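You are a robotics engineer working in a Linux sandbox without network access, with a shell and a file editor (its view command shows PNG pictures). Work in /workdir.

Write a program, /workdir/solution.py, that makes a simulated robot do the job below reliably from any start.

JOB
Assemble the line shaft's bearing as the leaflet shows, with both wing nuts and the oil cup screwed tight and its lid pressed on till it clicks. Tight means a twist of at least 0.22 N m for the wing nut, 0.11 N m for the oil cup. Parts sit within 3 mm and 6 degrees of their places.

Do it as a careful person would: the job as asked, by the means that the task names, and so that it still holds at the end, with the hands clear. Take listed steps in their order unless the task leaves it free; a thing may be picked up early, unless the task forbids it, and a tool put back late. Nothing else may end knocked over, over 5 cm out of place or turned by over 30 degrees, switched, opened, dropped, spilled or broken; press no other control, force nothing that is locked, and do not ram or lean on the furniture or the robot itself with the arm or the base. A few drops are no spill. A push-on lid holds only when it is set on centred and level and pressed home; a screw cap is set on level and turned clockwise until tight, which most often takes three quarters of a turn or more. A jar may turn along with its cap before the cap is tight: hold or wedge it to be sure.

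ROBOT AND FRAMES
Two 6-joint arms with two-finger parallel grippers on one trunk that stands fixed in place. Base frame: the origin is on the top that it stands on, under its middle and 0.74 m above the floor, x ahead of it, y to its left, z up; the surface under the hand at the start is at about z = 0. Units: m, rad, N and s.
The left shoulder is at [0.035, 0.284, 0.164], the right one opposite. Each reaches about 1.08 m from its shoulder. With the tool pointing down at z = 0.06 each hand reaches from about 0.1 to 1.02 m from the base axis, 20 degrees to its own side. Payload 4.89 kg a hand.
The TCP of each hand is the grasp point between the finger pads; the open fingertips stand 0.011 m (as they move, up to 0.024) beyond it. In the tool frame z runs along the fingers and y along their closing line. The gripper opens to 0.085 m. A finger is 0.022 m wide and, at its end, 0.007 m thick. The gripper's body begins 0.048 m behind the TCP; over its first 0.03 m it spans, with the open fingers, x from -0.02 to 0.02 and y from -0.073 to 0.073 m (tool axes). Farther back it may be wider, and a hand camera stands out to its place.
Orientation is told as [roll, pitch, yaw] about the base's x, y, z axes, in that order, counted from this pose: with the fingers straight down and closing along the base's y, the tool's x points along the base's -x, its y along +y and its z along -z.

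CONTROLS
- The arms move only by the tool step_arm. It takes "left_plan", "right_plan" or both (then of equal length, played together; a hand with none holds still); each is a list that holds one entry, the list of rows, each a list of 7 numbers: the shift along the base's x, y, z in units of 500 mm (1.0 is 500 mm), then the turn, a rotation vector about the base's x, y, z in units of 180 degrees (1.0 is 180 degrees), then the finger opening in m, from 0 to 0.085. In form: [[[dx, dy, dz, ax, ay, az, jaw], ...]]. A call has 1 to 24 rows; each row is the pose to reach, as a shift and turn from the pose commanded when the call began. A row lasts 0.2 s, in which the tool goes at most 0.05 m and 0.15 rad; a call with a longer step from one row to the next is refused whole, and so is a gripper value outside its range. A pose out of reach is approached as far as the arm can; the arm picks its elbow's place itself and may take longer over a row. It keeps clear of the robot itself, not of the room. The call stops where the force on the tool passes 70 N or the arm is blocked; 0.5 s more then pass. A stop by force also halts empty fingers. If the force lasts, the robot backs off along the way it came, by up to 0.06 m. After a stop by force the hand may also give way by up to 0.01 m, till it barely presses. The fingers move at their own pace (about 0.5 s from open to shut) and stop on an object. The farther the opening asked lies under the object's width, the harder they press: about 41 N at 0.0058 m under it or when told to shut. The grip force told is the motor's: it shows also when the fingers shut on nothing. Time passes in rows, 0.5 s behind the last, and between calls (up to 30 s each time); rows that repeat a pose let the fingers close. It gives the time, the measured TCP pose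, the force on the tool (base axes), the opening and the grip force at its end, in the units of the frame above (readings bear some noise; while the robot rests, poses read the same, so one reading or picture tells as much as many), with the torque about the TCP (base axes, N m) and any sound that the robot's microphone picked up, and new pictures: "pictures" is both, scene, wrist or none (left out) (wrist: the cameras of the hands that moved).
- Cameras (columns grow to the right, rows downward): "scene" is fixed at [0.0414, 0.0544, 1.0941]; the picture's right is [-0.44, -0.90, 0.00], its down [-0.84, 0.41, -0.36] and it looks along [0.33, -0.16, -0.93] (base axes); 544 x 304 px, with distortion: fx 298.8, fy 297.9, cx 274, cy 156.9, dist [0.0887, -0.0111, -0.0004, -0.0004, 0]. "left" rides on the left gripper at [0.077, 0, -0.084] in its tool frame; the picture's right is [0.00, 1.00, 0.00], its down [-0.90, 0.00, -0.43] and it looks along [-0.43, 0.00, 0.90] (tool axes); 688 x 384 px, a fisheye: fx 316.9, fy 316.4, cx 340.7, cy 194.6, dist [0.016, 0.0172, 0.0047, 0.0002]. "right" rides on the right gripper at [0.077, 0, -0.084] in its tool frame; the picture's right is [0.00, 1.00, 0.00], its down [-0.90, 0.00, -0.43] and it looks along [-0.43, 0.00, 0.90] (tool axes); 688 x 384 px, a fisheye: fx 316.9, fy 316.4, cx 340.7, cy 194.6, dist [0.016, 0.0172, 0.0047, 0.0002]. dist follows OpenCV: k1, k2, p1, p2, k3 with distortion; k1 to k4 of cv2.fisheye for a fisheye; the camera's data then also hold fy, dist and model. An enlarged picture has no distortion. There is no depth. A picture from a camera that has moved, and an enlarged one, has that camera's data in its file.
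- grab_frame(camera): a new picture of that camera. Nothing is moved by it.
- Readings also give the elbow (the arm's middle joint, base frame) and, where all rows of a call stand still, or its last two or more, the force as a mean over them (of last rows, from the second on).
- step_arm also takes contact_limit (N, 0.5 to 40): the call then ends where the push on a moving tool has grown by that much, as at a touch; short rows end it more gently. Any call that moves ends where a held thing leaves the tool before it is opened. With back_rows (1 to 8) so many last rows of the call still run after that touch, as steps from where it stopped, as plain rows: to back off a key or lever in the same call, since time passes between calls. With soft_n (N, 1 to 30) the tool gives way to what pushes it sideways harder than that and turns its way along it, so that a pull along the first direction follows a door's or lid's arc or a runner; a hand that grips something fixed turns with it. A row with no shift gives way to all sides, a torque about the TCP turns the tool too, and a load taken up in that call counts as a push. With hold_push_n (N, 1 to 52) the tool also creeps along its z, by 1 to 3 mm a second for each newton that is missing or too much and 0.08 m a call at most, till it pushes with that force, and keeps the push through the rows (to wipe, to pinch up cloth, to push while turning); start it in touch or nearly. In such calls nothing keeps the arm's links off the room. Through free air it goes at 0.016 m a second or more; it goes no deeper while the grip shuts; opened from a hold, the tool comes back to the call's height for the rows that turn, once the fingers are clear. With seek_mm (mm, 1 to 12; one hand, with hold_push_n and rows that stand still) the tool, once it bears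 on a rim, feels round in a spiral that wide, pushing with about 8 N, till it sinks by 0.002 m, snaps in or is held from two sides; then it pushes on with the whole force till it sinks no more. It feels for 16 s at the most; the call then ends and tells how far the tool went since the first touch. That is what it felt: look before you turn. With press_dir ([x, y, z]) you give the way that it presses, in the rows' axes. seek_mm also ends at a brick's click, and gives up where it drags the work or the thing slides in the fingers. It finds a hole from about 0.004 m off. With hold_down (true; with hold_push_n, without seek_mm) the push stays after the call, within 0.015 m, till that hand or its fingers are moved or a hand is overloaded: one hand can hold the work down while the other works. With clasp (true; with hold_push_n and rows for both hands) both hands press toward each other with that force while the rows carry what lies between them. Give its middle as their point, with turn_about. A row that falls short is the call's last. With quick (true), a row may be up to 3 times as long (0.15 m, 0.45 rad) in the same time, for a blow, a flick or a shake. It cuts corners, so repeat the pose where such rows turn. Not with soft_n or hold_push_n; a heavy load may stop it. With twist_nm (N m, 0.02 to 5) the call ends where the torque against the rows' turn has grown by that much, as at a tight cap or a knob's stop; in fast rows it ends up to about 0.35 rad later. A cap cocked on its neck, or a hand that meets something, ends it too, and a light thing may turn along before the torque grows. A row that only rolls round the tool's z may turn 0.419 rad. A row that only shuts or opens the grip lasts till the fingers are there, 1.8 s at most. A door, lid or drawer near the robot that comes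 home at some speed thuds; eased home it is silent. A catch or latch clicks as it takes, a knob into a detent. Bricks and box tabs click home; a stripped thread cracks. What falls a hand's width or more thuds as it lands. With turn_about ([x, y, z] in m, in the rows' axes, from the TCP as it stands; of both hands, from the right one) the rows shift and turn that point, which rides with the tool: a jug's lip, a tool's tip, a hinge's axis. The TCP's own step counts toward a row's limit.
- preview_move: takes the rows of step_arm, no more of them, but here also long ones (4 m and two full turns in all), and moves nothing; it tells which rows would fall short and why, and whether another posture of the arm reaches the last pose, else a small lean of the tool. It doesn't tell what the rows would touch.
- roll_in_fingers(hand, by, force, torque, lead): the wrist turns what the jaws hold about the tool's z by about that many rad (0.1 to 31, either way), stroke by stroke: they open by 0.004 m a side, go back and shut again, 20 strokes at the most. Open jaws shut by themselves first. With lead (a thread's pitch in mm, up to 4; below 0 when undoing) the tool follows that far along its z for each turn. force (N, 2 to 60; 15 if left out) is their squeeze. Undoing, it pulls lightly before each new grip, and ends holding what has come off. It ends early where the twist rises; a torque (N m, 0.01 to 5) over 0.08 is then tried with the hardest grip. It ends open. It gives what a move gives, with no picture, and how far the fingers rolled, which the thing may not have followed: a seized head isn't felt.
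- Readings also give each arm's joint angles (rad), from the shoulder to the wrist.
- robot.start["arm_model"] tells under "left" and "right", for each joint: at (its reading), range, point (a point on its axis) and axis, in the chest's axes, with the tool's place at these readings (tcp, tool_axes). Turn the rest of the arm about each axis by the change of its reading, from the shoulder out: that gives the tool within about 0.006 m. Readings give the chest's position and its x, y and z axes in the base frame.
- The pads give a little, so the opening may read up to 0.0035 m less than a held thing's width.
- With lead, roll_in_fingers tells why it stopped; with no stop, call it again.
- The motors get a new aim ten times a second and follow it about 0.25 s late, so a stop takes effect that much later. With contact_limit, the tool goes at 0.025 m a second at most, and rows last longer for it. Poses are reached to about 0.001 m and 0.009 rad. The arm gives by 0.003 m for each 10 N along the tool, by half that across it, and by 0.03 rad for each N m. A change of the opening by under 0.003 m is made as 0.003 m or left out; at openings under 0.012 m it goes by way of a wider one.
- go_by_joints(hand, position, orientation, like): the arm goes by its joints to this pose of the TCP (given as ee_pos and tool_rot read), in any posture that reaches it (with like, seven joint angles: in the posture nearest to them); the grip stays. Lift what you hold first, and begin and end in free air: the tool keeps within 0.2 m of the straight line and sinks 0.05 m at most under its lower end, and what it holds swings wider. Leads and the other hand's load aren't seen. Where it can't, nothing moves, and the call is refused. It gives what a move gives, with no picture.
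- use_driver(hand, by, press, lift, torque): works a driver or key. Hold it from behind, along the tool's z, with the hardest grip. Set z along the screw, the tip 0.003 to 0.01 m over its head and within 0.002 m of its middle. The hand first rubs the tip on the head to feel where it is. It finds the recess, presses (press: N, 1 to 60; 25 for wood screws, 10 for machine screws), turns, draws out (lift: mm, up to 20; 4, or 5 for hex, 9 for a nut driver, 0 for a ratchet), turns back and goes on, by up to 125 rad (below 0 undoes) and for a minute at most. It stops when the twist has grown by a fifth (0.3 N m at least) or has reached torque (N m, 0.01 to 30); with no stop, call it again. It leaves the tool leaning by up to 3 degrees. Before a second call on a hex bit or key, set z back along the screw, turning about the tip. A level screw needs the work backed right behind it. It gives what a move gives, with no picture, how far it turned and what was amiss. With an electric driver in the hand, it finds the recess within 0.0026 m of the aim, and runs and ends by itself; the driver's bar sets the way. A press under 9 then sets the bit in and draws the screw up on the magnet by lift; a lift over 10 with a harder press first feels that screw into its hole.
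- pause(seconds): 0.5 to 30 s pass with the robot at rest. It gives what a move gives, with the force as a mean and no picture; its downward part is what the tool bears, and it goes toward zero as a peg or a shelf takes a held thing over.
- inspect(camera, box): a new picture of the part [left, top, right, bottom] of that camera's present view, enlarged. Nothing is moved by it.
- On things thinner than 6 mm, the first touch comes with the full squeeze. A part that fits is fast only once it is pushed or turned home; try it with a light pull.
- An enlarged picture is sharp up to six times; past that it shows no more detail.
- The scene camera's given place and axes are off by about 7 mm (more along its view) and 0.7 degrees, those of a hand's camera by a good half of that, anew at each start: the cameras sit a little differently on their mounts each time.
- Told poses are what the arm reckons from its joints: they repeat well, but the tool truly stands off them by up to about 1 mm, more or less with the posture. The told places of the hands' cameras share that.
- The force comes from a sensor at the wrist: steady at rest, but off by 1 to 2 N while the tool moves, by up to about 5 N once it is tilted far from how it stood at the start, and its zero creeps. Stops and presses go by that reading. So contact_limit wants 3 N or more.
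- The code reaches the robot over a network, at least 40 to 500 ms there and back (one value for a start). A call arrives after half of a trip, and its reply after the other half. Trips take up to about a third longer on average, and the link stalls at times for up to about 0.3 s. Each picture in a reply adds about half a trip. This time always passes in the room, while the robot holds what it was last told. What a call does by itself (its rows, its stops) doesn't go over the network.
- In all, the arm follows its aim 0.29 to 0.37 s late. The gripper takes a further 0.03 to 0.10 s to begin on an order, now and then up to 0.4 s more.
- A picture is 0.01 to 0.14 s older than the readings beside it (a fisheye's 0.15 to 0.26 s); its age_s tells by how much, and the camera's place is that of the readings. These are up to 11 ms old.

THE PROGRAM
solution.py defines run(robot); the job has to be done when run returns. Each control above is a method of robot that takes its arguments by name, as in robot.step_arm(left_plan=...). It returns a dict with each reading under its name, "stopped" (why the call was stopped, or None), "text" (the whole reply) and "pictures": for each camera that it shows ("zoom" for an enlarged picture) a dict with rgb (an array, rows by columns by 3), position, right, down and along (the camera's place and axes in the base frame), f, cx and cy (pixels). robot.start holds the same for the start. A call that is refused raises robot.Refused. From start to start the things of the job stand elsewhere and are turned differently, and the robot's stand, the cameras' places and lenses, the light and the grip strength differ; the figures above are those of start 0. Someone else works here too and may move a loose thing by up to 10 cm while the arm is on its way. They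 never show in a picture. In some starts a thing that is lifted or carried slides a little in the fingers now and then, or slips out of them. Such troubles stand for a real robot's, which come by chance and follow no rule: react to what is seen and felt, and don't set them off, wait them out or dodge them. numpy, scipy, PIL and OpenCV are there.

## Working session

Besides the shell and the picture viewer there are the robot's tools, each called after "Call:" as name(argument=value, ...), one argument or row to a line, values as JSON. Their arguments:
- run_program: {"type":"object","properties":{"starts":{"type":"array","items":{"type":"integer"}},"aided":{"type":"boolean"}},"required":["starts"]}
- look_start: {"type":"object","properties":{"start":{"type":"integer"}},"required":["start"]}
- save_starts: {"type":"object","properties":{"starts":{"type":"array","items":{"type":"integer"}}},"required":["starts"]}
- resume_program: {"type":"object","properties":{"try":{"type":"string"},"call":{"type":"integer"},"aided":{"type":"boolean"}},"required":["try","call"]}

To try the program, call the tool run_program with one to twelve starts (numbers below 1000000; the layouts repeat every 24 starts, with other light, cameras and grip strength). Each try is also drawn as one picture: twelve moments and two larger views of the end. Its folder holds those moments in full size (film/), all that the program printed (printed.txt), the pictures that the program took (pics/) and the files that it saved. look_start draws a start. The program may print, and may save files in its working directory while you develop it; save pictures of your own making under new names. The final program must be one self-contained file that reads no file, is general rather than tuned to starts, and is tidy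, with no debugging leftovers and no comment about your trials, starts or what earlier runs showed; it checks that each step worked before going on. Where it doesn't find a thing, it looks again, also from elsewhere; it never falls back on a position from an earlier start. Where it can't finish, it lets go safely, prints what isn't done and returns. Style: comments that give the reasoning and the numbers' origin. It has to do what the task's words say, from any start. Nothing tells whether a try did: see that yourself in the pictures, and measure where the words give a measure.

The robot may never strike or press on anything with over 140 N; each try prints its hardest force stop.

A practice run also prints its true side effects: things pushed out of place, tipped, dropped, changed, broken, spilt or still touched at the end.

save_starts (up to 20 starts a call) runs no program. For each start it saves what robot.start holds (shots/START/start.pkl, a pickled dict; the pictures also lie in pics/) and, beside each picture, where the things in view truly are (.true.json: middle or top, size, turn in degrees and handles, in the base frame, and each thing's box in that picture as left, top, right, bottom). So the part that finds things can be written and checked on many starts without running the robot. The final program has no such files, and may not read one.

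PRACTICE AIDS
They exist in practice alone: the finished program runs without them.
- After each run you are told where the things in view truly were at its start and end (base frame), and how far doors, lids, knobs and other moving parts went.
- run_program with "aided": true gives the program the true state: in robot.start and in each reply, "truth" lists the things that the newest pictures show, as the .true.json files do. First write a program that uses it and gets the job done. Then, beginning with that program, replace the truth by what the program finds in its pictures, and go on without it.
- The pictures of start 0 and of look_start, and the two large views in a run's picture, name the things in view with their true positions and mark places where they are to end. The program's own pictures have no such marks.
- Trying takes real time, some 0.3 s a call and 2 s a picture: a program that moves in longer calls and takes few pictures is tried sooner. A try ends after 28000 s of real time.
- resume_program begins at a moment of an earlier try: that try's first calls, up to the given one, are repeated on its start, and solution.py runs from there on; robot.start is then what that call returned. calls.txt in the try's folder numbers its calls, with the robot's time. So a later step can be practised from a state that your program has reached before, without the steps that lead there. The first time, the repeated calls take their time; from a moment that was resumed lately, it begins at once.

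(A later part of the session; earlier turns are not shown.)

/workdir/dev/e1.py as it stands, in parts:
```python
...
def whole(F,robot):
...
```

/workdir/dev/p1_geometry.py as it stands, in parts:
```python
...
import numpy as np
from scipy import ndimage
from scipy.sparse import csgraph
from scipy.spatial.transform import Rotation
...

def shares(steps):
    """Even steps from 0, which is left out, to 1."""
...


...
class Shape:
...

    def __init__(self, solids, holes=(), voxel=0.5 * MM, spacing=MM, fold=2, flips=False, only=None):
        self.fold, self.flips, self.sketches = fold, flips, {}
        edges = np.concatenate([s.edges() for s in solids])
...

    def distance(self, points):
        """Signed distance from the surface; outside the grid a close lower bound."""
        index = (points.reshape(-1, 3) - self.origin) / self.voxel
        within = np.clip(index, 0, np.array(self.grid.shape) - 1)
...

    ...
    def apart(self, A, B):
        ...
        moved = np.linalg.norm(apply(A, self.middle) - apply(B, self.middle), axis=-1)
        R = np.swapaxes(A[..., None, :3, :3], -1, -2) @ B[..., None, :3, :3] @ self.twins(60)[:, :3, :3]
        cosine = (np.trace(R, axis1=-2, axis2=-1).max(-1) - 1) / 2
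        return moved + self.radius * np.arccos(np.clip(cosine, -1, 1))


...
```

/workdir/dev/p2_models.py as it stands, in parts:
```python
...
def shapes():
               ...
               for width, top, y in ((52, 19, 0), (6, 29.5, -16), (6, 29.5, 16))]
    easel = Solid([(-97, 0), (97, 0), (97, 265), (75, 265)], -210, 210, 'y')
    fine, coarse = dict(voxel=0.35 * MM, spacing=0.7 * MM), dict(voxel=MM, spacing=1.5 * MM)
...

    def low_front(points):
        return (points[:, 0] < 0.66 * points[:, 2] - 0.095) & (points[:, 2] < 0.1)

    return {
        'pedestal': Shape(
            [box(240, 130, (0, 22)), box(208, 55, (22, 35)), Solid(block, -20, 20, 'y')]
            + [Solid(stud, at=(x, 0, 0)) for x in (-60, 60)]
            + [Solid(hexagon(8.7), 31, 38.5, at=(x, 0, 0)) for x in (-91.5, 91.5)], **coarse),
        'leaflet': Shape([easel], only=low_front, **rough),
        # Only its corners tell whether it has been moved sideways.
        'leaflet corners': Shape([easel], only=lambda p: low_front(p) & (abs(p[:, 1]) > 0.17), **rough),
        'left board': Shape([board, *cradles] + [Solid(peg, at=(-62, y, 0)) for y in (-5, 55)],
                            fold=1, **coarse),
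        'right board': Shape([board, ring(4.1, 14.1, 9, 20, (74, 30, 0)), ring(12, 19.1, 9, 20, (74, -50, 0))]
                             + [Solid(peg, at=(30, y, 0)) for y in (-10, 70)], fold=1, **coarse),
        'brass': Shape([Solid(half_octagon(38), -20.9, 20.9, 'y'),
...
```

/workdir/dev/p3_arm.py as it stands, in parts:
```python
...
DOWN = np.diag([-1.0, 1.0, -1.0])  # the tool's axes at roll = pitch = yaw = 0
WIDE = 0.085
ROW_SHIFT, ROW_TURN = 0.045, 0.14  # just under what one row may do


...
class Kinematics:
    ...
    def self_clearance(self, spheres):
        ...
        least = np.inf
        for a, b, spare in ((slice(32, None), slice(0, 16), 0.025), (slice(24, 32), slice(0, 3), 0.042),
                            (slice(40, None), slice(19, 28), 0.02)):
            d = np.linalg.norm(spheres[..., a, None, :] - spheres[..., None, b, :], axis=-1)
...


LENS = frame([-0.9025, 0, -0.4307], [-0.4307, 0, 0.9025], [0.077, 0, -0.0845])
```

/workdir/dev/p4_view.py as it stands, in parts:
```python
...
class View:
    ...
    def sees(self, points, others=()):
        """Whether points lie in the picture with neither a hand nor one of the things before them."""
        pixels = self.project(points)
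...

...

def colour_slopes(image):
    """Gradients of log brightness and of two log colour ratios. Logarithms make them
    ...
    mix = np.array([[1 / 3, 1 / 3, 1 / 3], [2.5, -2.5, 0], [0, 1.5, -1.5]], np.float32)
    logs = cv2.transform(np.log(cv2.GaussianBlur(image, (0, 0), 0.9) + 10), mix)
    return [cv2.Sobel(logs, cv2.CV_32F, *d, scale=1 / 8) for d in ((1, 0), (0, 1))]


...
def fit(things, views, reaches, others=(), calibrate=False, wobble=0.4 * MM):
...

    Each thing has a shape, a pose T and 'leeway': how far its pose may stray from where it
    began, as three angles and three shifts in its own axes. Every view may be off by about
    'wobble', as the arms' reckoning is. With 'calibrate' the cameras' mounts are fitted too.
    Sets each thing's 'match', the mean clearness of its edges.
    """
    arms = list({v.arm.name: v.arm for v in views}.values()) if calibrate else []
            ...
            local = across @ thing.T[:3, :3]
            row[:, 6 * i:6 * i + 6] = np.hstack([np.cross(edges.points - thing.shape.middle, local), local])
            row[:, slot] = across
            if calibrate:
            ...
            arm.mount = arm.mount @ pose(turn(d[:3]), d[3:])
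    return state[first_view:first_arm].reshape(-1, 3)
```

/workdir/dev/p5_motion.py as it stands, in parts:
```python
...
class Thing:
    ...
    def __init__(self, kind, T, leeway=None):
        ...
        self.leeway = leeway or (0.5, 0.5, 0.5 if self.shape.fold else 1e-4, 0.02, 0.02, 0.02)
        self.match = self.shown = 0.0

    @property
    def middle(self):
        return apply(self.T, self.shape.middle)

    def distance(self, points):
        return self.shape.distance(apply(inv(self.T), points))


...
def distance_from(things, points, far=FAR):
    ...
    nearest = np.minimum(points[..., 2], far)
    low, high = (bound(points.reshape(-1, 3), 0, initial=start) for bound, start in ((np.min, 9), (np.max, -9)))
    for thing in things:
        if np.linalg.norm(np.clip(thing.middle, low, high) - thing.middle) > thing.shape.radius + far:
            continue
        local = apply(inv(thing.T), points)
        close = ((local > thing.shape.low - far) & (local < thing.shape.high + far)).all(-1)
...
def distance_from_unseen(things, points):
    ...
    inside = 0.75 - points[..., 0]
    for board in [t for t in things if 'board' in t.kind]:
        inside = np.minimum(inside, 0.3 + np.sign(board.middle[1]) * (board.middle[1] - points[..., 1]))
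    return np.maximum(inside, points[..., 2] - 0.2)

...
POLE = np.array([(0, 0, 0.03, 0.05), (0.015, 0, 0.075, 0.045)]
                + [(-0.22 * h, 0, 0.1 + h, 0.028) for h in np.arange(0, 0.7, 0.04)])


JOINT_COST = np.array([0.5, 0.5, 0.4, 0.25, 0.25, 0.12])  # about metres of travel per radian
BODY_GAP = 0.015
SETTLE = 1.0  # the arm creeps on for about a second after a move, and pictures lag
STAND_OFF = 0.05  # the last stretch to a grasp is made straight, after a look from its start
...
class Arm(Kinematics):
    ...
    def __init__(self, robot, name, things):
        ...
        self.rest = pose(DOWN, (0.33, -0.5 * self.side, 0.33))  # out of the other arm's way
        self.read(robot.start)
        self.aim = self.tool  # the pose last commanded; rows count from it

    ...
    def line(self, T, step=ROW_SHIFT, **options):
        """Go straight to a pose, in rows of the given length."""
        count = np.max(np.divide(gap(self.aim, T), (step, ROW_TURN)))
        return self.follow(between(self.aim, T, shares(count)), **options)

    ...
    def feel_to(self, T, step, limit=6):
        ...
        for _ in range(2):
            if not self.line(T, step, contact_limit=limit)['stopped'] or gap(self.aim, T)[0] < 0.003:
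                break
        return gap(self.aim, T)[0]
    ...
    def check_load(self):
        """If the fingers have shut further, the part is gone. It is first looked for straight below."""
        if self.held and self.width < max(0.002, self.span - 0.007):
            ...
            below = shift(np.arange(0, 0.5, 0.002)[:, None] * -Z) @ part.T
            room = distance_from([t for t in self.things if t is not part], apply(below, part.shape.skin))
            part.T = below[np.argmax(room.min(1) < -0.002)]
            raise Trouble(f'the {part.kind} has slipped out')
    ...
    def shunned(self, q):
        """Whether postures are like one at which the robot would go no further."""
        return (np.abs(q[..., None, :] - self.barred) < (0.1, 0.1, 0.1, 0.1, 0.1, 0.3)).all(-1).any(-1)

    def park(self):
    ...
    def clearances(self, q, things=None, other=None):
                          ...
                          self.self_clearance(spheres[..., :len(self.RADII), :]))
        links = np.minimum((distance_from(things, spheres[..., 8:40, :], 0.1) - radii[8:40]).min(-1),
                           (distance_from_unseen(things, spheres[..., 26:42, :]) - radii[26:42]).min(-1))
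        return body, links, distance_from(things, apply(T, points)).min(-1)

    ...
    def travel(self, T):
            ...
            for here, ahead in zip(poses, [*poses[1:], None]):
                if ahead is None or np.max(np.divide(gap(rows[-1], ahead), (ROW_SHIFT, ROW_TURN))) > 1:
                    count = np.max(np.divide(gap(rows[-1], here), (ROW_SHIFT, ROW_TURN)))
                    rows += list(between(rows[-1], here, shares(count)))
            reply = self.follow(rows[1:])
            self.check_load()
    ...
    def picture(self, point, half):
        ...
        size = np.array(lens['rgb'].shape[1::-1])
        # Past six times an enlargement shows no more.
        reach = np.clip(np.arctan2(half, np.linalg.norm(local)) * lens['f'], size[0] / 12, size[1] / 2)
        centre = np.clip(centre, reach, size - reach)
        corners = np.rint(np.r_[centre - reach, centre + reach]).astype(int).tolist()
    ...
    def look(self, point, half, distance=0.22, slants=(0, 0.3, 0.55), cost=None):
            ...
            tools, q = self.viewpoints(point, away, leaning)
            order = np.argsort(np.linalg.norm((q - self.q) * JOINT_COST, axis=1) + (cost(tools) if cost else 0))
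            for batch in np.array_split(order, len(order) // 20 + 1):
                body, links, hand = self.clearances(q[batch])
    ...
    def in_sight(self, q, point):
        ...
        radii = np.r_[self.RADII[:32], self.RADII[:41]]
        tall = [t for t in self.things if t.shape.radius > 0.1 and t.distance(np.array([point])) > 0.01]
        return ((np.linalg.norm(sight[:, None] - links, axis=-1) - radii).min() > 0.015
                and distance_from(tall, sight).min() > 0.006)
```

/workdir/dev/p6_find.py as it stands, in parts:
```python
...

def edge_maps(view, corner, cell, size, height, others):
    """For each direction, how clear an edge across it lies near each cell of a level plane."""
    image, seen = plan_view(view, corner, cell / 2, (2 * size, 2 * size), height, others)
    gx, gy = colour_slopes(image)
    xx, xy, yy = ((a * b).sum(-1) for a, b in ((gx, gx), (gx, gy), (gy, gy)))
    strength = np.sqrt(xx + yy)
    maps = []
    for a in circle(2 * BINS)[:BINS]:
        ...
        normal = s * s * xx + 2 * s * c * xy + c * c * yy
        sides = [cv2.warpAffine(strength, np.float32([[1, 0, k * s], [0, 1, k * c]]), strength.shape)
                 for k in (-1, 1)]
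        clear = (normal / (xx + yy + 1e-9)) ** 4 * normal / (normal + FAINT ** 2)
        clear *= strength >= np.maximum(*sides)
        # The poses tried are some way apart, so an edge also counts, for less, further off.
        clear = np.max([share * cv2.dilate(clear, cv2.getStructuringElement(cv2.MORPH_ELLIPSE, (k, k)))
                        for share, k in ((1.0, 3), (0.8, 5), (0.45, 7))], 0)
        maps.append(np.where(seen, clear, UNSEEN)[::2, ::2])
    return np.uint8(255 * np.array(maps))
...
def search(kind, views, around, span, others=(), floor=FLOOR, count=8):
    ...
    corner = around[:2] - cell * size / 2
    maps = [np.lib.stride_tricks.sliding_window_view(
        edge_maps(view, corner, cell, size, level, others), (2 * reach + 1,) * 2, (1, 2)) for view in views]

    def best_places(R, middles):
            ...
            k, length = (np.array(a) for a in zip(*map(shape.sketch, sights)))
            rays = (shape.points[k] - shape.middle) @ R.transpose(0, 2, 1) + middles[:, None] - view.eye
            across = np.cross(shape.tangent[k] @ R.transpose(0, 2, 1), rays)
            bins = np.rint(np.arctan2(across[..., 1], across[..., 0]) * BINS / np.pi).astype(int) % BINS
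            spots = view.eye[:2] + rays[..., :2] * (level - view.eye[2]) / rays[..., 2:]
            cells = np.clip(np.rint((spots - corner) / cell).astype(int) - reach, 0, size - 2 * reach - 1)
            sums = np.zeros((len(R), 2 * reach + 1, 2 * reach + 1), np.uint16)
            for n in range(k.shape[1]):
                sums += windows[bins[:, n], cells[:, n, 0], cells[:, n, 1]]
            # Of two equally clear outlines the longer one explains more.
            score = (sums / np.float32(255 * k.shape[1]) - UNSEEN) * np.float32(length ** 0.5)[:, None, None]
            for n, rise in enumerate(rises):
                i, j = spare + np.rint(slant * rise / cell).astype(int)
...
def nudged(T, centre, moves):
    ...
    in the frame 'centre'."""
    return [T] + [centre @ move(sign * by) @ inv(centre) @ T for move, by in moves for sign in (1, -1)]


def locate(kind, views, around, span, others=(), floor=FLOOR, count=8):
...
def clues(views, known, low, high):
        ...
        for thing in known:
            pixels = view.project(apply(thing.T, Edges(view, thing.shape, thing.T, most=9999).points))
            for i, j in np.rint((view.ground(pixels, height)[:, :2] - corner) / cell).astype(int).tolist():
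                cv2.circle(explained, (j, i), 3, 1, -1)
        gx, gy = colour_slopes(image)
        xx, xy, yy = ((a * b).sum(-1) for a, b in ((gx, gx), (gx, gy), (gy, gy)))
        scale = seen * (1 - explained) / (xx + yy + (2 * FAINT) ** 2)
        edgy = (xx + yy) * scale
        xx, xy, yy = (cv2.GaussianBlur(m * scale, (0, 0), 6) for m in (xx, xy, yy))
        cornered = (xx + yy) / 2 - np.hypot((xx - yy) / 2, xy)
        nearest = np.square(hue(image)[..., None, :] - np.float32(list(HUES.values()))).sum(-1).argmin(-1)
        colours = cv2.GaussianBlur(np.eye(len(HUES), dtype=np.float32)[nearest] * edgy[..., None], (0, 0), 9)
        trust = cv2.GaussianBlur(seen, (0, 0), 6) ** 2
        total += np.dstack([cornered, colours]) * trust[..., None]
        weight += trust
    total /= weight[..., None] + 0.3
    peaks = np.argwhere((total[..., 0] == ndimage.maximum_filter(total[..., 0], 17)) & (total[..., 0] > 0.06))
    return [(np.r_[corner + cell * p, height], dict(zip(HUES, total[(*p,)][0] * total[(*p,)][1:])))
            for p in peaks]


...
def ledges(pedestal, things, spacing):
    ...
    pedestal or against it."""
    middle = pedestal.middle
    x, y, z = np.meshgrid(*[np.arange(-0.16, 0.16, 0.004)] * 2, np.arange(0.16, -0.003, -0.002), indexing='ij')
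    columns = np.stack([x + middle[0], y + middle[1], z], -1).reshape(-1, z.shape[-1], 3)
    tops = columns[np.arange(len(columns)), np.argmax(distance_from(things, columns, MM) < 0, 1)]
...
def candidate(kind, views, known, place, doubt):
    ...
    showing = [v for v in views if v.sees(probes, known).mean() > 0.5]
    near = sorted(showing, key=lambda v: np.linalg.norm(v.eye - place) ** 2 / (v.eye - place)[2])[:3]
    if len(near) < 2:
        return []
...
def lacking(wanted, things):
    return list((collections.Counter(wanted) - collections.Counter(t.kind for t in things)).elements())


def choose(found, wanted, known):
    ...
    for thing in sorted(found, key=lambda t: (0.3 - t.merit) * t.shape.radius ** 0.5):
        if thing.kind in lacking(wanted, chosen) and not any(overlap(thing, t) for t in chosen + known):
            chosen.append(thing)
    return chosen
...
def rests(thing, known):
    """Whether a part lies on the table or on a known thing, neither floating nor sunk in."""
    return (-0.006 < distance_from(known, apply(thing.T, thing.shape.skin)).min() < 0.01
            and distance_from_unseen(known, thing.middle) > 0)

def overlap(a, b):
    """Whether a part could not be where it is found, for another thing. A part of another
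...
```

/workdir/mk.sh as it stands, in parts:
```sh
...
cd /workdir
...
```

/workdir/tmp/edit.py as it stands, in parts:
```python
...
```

```bash
cd /workdir && rm -rf dev_bak_031 && cp -r dev dev_bak_031 && python - <<'EOF'
exec(open('tmp/edit.py').read())
# ---- p1
s=open('dev/p1_geometry.py').read()
head='''"""Assembles the line shaft's bearing with two arms and their hand cameras.

The leaflet's order is: lower half brass, shaft, upper half brass, two spacers, yoke, two wing
nuts, oil cup, lid. Every step goes the same way:

1. Find the part. Models of the kit are matched with the edges in pictures from several sides,
   first from high above, then from close by. The bare pedestal also calibrates the cameras.
2. Take it so that it can be mounted. One that lies the wrong way up changes hands in the air.
3. Hold it over its place while both cameras measure part and place together, and lower it by
   feel. Nuts and cup are then screwed till the twist is there, the lid pressed till it clicks.
4. Look at the result. Whatever went wrong, the hands are emptied and the step is begun again
   from new pictures.

Lengths are in metres and in the base frame unless they are marked as mm. Poses are 4 x 4 matrices.
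"""
'''
s=head+s.rstrip('\n')+'\n'
open('dev/p1_geometry.py','w').write(s)
sub('p1_geometry.py','''    def __init__(self, solids, holes=(), voxel=0.5 * MM, spacing=MM, fold=2, flips=False, only=None):''',
'''    def __init__(self, solids, holes=(), voxel=0.5 * MM, spacing=MM, fold=2, flips=False,
                 only=None):''')
sub('p1_geometry.py','''        R = np.swapaxes(A[..., None, :3, :3], -1, -2) @ B[..., None, :3, :3] @ self.twins(60)[:, :3, :3]
''','''        R = np.swapaxes(A[..., None, :3, :3], -1, -2) @ B[..., None, :3, :3]
        R = R @ self.twins(60)[:, :3, :3]
''')
sub('p1_geometry.py','''def shares(steps):''','''def mm(*lengths):
    return np.array(lengths) * MM


def shares(steps):''')
# ---- p2
s=open('dev/p2_models.py').read(); open('dev/p2_models.py','w').write('\n\n'+s.strip('\n')+'\n')
sub('p2_models.py','''        'leaflet corners': Shape([easel], only=lambda p: low_front(p) & (abs(p[:, 1]) > 0.17), **rough),
''','''        'leaflet corners': Shape([easel], only=low_corners, **rough),
''')
sub('p2_models.py','''        # Only its corners tell whether it has been moved sideways.
''','')
sub('p2_models.py','''(points[:, 2] < 0.1)
''','''(points[:, 2] < 0.1)

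    def low_corners(points):
        """Only these tell whether the leaflet has been moved sideways."""
        return low_front(points) & (np.abs(points[:, 1]) > 0.17)
''')
sub('p2_models.py','''        'right board': Shape([board, ring(4.1, 14.1, 9, 20, (74, 30, 0)), ring(12, 19.1, 9, 20, (74, -50, 0))]
                             + [Solid(peg, at=(30, y, 0)) for y in (-10, 70)], fold=1, **coarse),''',
'''        'right board': Shape([board, *sockets] + [Solid(peg, at=(30, y, 0)) for y in (-10, 70)],
                             fold=1, **coarse),''')
sub('p2_models.py','''    easel = Solid(''','''    sockets = [ring(4.1, 14.1, 9, 20, (74, 30, 0)), ring(12, 19.1, 9, 20, (74, -50, 0))]
    easel = Solid(''')
# ---- p3
s=open('dev/p3_arm.py').read(); open('dev/p3_arm.py','w').write('\n\n'+s.strip('\n')+'\n')
sub('p3_arm.py','''        for a, b, spare in ((slice(32, None), slice(0, 16), 0.025), (slice(24, 32), slice(0, 3), 0.042),
                            (slice(40, None), slice(19, 28), 0.02)):''','''        for a, b, spare in ((slice(32, None), slice(0, 16), 0.025),  # hand and upper arm
                            (slice(24, 32), slice(0, 3), 0.042),  # wrist and base
                            (slice(40, None), slice(19, 28), 0.02)):  # fingers and forearm''')
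sub('p3_arm.py','''

LENS = frame([-0.9025, 0, -0.4307], [-0.4307, 0, 0.9025], [0.077, 0, -0.0845])
''','')
sub('p3_arm.py','''WIDE = 0.085
ROW_SHIFT, ROW_TURN = 0.045, 0.14  # just under what one row may do
''','''# A hand's camera in the tool frame, as the robot's description gives it.
LENS = frame([-0.9025, 0, -0.4307], [-0.4307, 0, 0.9025], [0.077, 0, -0.0845])
WIDE = 0.085  # the jaws' full opening
ROW_SHIFT, ROW_TURN = 0.045, 0.14  # just under what one row may do


def rows_needed(A, B, step=ROW_SHIFT):
    """How many rows, of at most that length, the straight way between two poses takes."""
    return np.max(np.divide(gap(A, B), (step, ROW_TURN)))
''')
# ---- p4
s=open('dev/p4_view.py').read(); open('dev/p4_view.py','w').write('\n\n'+s.strip('\n')+'\n')
sub('p4_view.py','''"""Whether points lie in the picture with neither a hand nor one of the things before them."""''',
'''"""Whether points lie in the picture, hidden neither by a hand nor by the things."""''')
sub('p4_view.py','''            row[:, 6 * i:6 * i + 6] = np.hstack([np.cross(edges.points - thing.shape.middle, local), local])
''','''            lever = edges.points - thing.shape.middle
            row[:, 6 * i:6 * i + 6] = np.hstack([np.cross(lever, local), local])
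''')
sub('p4_view.py','''    logs = cv2.transform(np.log(cv2.GaussianBlur(image, (0, 0), 0.9) + 10), mix)''','''    logs = cv2.transform(np.log(blur(image, 0.9) + 10), mix)''')
sub('p4_view.py','''def colour_slopes(image):''','''def blur(image, sigma):
    return cv2.GaussianBlur(image, (0, 0), sigma)


def colour_slopes(image):''')
sub('p4_view.py','''    Each thing has a shape, a pose T and 'leeway': how far its pose may stray from where it
    began, as three angles and three shifts in its own axes. Every view may be off by about
    'wobble', as the arms' reckoning is. With 'calibrate' the cameras' mounts are fitted too.
    Sets each thing's 'match', the mean clearness of its edges.
''','''    There is one round of least squares for each of the 'reaches', which tell how far from the
    model an edge is looked for. Each thing has a shape, a pose T and 'leeway': how far its pose
    may stray from where it began, as three angles and three shifts in its own axes. Every view
    may be off by about 'wobble', as the arms' reckoning is. With 'calibrate' the cameras' mounts
    are fitted too. Sets each thing's 'match', the mean clearness of its edges.
''')
sub('p4_view.py','''    return state[first_view:first_arm].reshape(-1, 3)
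''','')
# ---- p5
s=open('dev/p5_motion.py').read(); open('dev/p5_motion.py','w').write('\n\n'+s.strip('\n')+'\n')
sub('p5_motion.py','''        self.match = self.shown = 0.0
''','''        self.match = 0.0  # how well its edges lay on the pictures' at the last fit
        self.shown = 0.0  # and how many views' worth of them was in sight
        self.merit = 0.0  # how likely it was to be real when a survey found it
''')
sub('p5_motion.py','''    def distance(self, points):
        return self.shape.distance(apply(inv(self.T), points))
''','''    @property
    def skin(self):
        return apply(self.T, self.shape.skin)

    def distance(self, points):
        return self.shape.distance(apply(inv(self.T), points))
''')
sub('p5_motion.py','''    low, high = (bound(points.reshape(-1, 3), 0, initial=start) for bound, start in ((np.min, 9), (np.max, -9)))
    for thing in things:
        if np.linalg.norm(np.clip(thing.middle, low, high) - thing.middle) > thing.shape.radius + far:
            continue
''','''    flat = points.reshape(-1, 3)
    low, high = flat.min(0, initial=9), flat.max(0, initial=-9)
    for thing in things:
        middle = thing.middle
        if np.linalg.norm(np.clip(middle, low, high) - middle) > thing.shape.radius + far:
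            continue
''')
sub('p5_motion.py','''    for board in [t for t in things if 'board' in t.kind]:
        inside = np.minimum(inside, 0.3 + np.sign(board.middle[1]) * (board.middle[1] - points[..., 1]))
''','''    for y in [t.middle[1] for t in things if 'board' in t.kind]:
        inside = np.minimum(inside, 0.3 + np.sign(y) * (y - points[..., 1]))
''')
sub('p5_motion.py','''for h in np.arange(0, 0.7, 0.04)])


JOINT_COST''','''for h in np.arange(0, 0.7, 0.04)])
JOINT_COST''')
sub('p5_motion.py','BODY_GAP = 0.015\n','BODY_GAP = 0.015  # more than the spheres\' error in telling where the robot objects\n')
sub('p5_motion.py','''        self.read(robot.start)
''','''        self.rest_q = self.solve(self.rest)
        self.read(robot.start)
''')
sub('p5_motion.py','''        count = np.max(np.divide(gap(self.aim, T), (step, ROW_TURN)))
        return self.follow(between(self.aim, T, shares(count)), **options)''','''        return self.follow(between(self.aim, T, shares(rows_needed(self.aim, T, step))), **options)''')
sub('p5_motion.py','''            if not self.line(T, step, contact_limit=limit)['stopped'] or gap(self.aim, T)[0] < 0.003:
''','''            stopped = self.line(T, step, contact_limit=limit)['stopped']
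            if not stopped or gap(self.aim, T)[0] < 0.003:
''')
sub('p5_motion.py','''"""If the fingers have shut further, the part is gone. It is first looked for straight below."""''',
'''"""If the fingers have shut further, the part is gone. It is first sought straight below."""''')
sub('p5_motion.py','''            room = distance_from([t for t in self.things if t is not part], apply(below, part.shape.skin))
''','''            others = [t for t in self.things if t is not part]
            room = distance_from(others, apply(below, part.shape.skin))
''')
sub('p5_motion.py','''        return (np.abs(q[..., None, :] - self.barred) < (0.1, 0.1, 0.1, 0.1, 0.1, 0.3)).all(-1).any(-1)
''','''        alike = np.abs(q[..., None, :] - self.barred) < (0.1, 0.1, 0.1, 0.1, 0.1, 0.3)
        return alike.all(-1).any(-1)
''')
sub('p5_motion.py','''        links = np.minimum((distance_from(things, spheres[..., 8:40, :], 0.1) - radii[8:40]).min(-1),
                           (distance_from_unseen(things, spheres[..., 26:42, :]) - radii[26:42]).min(-1))
''','''        known = distance_from(things, spheres[..., 8:40, :], 0.1) - radii[8:40]
        unseen = distance_from_unseen(things, spheres[..., 26:42, :]) - radii[26:42]
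        links = np.minimum(known.min(-1), unseen.min(-1))
''')
sub('p5_motion.py','''                if ahead is None or np.max(np.divide(gap(rows[-1], ahead), (ROW_SHIFT, ROW_TURN))) > 1:
                    count = np.max(np.divide(gap(rows[-1], here), (ROW_SHIFT, ROW_TURN)))
                    rows += list(between(rows[-1], here, shares(count)))
''','''                if ahead is None or rows_needed(rows[-1], ahead) > 1:
                    rows += list(between(rows[-1], here, shares(rows_needed(rows[-1], here))))
''')
sub('p5_motion.py','''        # Past six times an enlargement shows no more.
        reach = np.clip(np.arctan2(half, np.linalg.norm(local)) * lens['f'], size[0] / 12, size[1] / 2)
''','''        reach = np.arctan2(half, np.linalg.norm(local)) * lens['f']
        reach = np.clip(reach, size[0] / 12, size[1] / 2)  # past six times it would show no more
''')
sub('p5_motion.py','''            order = np.argsort(np.linalg.norm((q - self.q) * JOINT_COST, axis=1) + (cost(tools) if cost else 0))
''','''            way = np.linalg.norm((q - self.q) * JOINT_COST, axis=1)
            order = np.argsort(way + cost(tools) if cost else way)
''')
sub('p5_motion.py','''        tall = [t for t in self.things if t.shape.radius > 0.1 and t.distance(np.array([point])) > 0.01]
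''','''        tall = [t for t in self.things if t.shape.radius > 0.1 and t.distance(point) > 0.01]
''')
# ---- p6
s=open('dev/p6_find.py').read(); open('dev/p6_find.py','w').write('\n\n'+s.strip('\n')+'\n')
sub('p6_find.py','''def edge_maps(view''','''def slope_products(image):
    """The gradients' products xx, xy and yy, summed over the colours."""
    gx, gy = colour_slopes(image)
    return [(a * b).sum(-1) for a, b in ((gx, gx), (gx, gy), (gy, gy))]


def edge_maps(view''')
sub('p6_find.py','''    gx, gy = colour_slopes(image)
    xx, xy, yy = ((a * b).sum(-1) for a, b in ((gx, gx), (gx, gy), (gy, gy)))
    strength = np.sqrt(xx + yy)
''','''    xx, xy, yy = slope_products(image)
    strength = np.sqrt(xx + yy)
    discs = [(share, cv2.getStructuringElement(cv2.MORPH_ELLIPSE, (k, k)))
             for share, k in ((1.0, 3), (0.8, 5), (0.45, 7))]
''')
sub('p6_find.py','''        sides = [cv2.warpAffine(strength, np.float32([[1, 0, k * s], [0, 1, k * c]]), strength.shape)
                 for k in (-1, 1)]
''','''        sides = [cv2.warpAffine(strength, np.float32([[1, 0, k * s], [0, 1, k * c]]), xx.shape)
                 for k in (-1, 1)]
''')
sub('p6_find.py','''        clear = np.max([share * cv2.dilate(clear, cv2.getStructuringElement(cv2.MORPH_ELLIPSE, (k, k)))
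                        for share, k in ((1.0, 3), (0.8, 5), (0.45, 7))], 0)
''','''        clear = np.max([share * cv2.dilate(clear, disc) for share, disc in discs], 0)
''')
sub('p6_find.py','''    maps = [np.lib.stride_tricks.sliding_window_view(
        edge_maps(view, corner, cell, size, level, others), (2 * reach + 1,) * 2, (1, 2)) for view in views]
''','''    window = (2 * reach + 1,) * 2
    maps = [sliding_window_view(edge_maps(view, corner, cell, size, level, others), window, (1, 2))
            for view in views]
''')
sub('p1_geometry.py','''from scipy import ndimage
''','''from numpy.lib.stride_tricks import sliding_window_view
from scipy import ndimage
''')
sub('p6_find.py','''            rays = (shape.points[k] - shape.middle) @ R.transpose(0, 2, 1) + middles[:, None] - view.eye
            across = np.cross(shape.tangent[k] @ R.transpose(0, 2, 1), rays)
            bins = np.rint(np.arctan2(across[..., 1], across[..., 0]) * BINS / np.pi).astype(int) % BINS
''','''            rays = apply(pose(R, middles - view.eye), shape.points[k] - shape.middle)
            across = np.cross(shape.tangent[k] @ R.transpose(0, 2, 1), rays)
            bins = whole(np.arctan2(across[..., 1], across[..., 0]) * BINS / np.pi) % BINS
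''')
sub('p6_find.py','''            cells = np.clip(np.rint((spots - corner) / cell).astype(int) - reach, 0, size - 2 * reach - 1)
            sums = np.zeros((len(R), 2 * reach + 1, 2 * reach + 1), np.uint16)
''','''            cells = np.clip(whole((spots - corner) / cell) - reach, 0, size - 2 * reach - 1)
            sums = np.zeros((len(R), *window), np.uint16)
''')
sub('p6_find.py','''            # Of two equally clear outlines the longer one explains more.
            score = (sums / np.float32(255 * k.shape[1]) - UNSEEN) * np.float32(length ** 0.5)[:, None, None]
''','''            score = sums / np.float32(255 * k.shape[1]) - UNSEEN
            # Of two equally clear outlines the longer one explains more.
            score *= np.float32(length ** 0.5)[:, None, None]
''')
sub('p6_find.py','''    return [T] + [centre @ move(sign * by) @ inv(centre) @ T for move, by in moves for sign in (1, -1)]
''','''    return [T] + [centre @ move(sign * by) @ inv(centre) @ T
                  for move, by in moves for sign in (1, -1)]
''')
sub('p6_find.py','''            pixels = view.project(apply(thing.T, Edges(view, thing.shape, thing.T, most=9999).points))
            for i, j in np.rint((view.ground(pixels, height)[:, :2] - corner) / cell).astype(int).tolist():
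                cv2.circle(explained, (j, i), 3, 1, -1)
        gx, gy = colour_slopes(image)
        xx, xy, yy = ((a * b).sum(-1) for a, b in ((gx, gx), (gx, gy), (gy, gy)))
''','''            edges = Edges(view, thing.shape, thing.T, most=9999)
            spots = view.ground(view.project(apply(thing.T, edges.points)), height)
            for i, j in whole((spots[:, :2] - corner) / cell).tolist():
                cv2.circle(explained, (j, i), 3, 1, -1)
        xx, xy, yy = slope_products(image)
''')
sub('p6_find.py','''(cv2.GaussianBlur(m * scale, (0, 0), 6) for m in (xx, xy, yy))''','''(blur(m * scale, 6) for m in (xx, xy, yy))''')
sub('p6_find.py','''        nearest = np.square(hue(image)[..., None, :] - np.float32(list(HUES.values()))).sum(-1).argmin(-1)
        colours = cv2.GaussianBlur(np.eye(len(HUES), dtype=np.float32)[nearest] * edgy[..., None], (0, 0), 9)
        trust = cv2.GaussianBlur(seen, (0, 0), 6) ** 2
''','''        off = np.square(hue(image)[..., None, :] - np.float32(list(HUES.values()))).sum(-1)
        colours = blur(np.eye(len(HUES), dtype=np.float32)[off.argmin(-1)] * edgy[..., None], 9)
        trust = blur(seen, 6) ** 2
''')
sub('p6_find.py','''    peaks = np.argwhere((total[..., 0] == ndimage.maximum_filter(total[..., 0], 17)) & (total[..., 0] > 0.06))
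    return [(np.r_[corner + cell * p, height], dict(zip(HUES, total[(*p,)][0] * total[(*p,)][1:])))
            for p in peaks]
''','''    cornered, amounts = total[..., 0], total[..., :1] * total[..., 1:]
    peaks = np.argwhere((cornered == ndimage.maximum_filter(cornered, 17)) & (cornered > 0.06))
    return [(np.r_[corner + cell * p, height], dict(zip(HUES, amounts[tuple(p)]))) for p in peaks]
''')
sub('p6_find.py','''    middle = pedestal.middle
    x, y, z = np.meshgrid(*[np.arange(-0.16, 0.16, 0.004)] * 2, np.arange(0.16, -0.003, -0.002), indexing='ij')
''','''    middle, across = pedestal.middle, np.arange(-0.16, 0.16, 0.004)
    x, y, z = np.meshgrid(across, across, np.arange(0.16, -0.003, -0.002), indexing='ij')
''')
sub('p6_find.py','''    near = sorted(showing, key=lambda v: np.linalg.norm(v.eye - place) ** 2 / (v.eye - place)[2])[:3]
''','''    near = sorted(showing, key=lambda v: np.square(v.eye - place).sum() / (v.eye - place)[2])[:3]
''')
sub('p6_find.py','''    return list((collections.Counter(wanted) - collections.Counter(t.kind for t in things)).elements())
''','''    """The wanted kinds that are not among the things."""
    missing = collections.Counter(wanted) - collections.Counter(t.kind for t in things)
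    return list(missing.elements())
''')
sub('p6_find.py','''        if thing.kind in lacking(wanted, chosen) and not any(overlap(thing, t) for t in chosen + known):
''','''        if thing.kind in lacking(wanted, chosen) and not overlaps(thing, chosen + known):
''')
sub('p6_find.py','''    return (-0.006 < distance_from(known, apply(thing.T, thing.shape.skin)).min() < 0.01''','''    return (-0.006 < distance_from(known, thing.skin).min() < 0.01''')
s=open('dev/p6_find.py').read(); a=s.index('def overlap(a, b):')
s=s[:a]+'''def overlaps(part, things):
    """Whether a part could not be where it is found, for one of the things. A part of another
    colour can't have been mistaken for it, and may have been knocked aside by it."""
    for thing in things:
        depth = -min(part.distance(thing.skin).min(), thing.distance(part.skin).min())
        loose = thing.kind in MADE_OF
        if depth > (0.008 if loose and MADE_OF[thing.kind] != MADE_OF[part.kind] else 0.004):
            return True
        if loose and np.linalg.norm(part.middle - thing.middle) < 0.01:
            return True
    return False
'''
open('dev/p6_find.py','w').write(s)
sub('p1_geometry.py','''def mm(*lengths):''','''def whole(values):
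    return np.rint(values).astype(int)


def mm(*lengths):''')
import re,glob
for f in glob.glob('dev/p[1-8]_*.py'):
    s=open(f).read()
    for m in re.finditer(r'np\.rint\(.*\.astype\(int\)',s): print(f,m[0])
EOF
```

```text
dev/p5_motion.py np.rint(np.r_[centre - reach, centre + reach]).astype(int)
dev/p1_geometry.py np.rint(values).astype(int)
dev/p1_geometry.py np.rint(radius / step).astype(int)
dev/p1_geometry.py np.rint(length / spacing)).astype(int)
dev/p1_geometry.py np.rint((probes - self.origin) / self.voxel).astype(int)
dev/p6_find.py np.rint(slant * rise / cell).astype(int)
dev/p6_find.py np.rint((high - corner) / cell).astype(int)
```

```bash
cd /workdir; wc -l dev/p[1-9]_*.py; cat tmp/edit.py; grep -n '.\{101,\}' dev/p[1-9]_*.py | cut -d: -f1 | uniq -c; grep -n 'np.rint' dev/p[1-9]_*.py; grep -n 'overlap' dev/p[1-9]_*.py
```

```text
   345 dev/p1_geometry.py
    63 dev/p2_models.py
   163 dev/p3_arm.py
   187 dev/p4_view.py
   366 dev/p5_motion.py
   289 dev/p6_find.py
   220 dev/p7_grasp.py
   836 dev/p8_job.py
     9 dev/p9_run.py
  2478 total
def sub(f,a,b):
    f='dev/'+f; s=open(f).read(); assert s.count(a)==1,(f,a,s.count(a)); open(f,'w').write(s.replace(a,b))
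     24 dev/p7_grasp.py
     41 dev/p8_job.py
dev/p1_geometry.py:106:    return np.rint(values).astype(int)
dev/p1_geometry.py:212:            d = table.astype(np.float32)[np.rint(radius / step).astype(int)]
dev/p1_geometry.py:248:        count = np.maximum(1, np.rint(length / spacing)).astype(int)
dev/p1_geometry.py:287:        index = np.rint((probes - self.origin) / self.voxel).astype(int)
dev/p5_motion.py:328:        corners = np.rint(np.r_[centre - reach, centre + reach]).astype(int).tolist()
dev/p6_find.py:108:                i, j = spare + np.rint(slant * rise / cell).astype(int)
dev/p6_find.py:166:    size = tuple(np.rint((high - corner) / cell).astype(int).tolist())
dev/p6_find.py:250:        if thing.kind in lacking(wanted, chosen) and not overlaps(thing, chosen + known):
dev/p6_find.py:279:def overlaps(part, things):
dev/p8_job.py:263:                    and rests(seen, others) and not any(overlap(seen, t) for t in others)):
```

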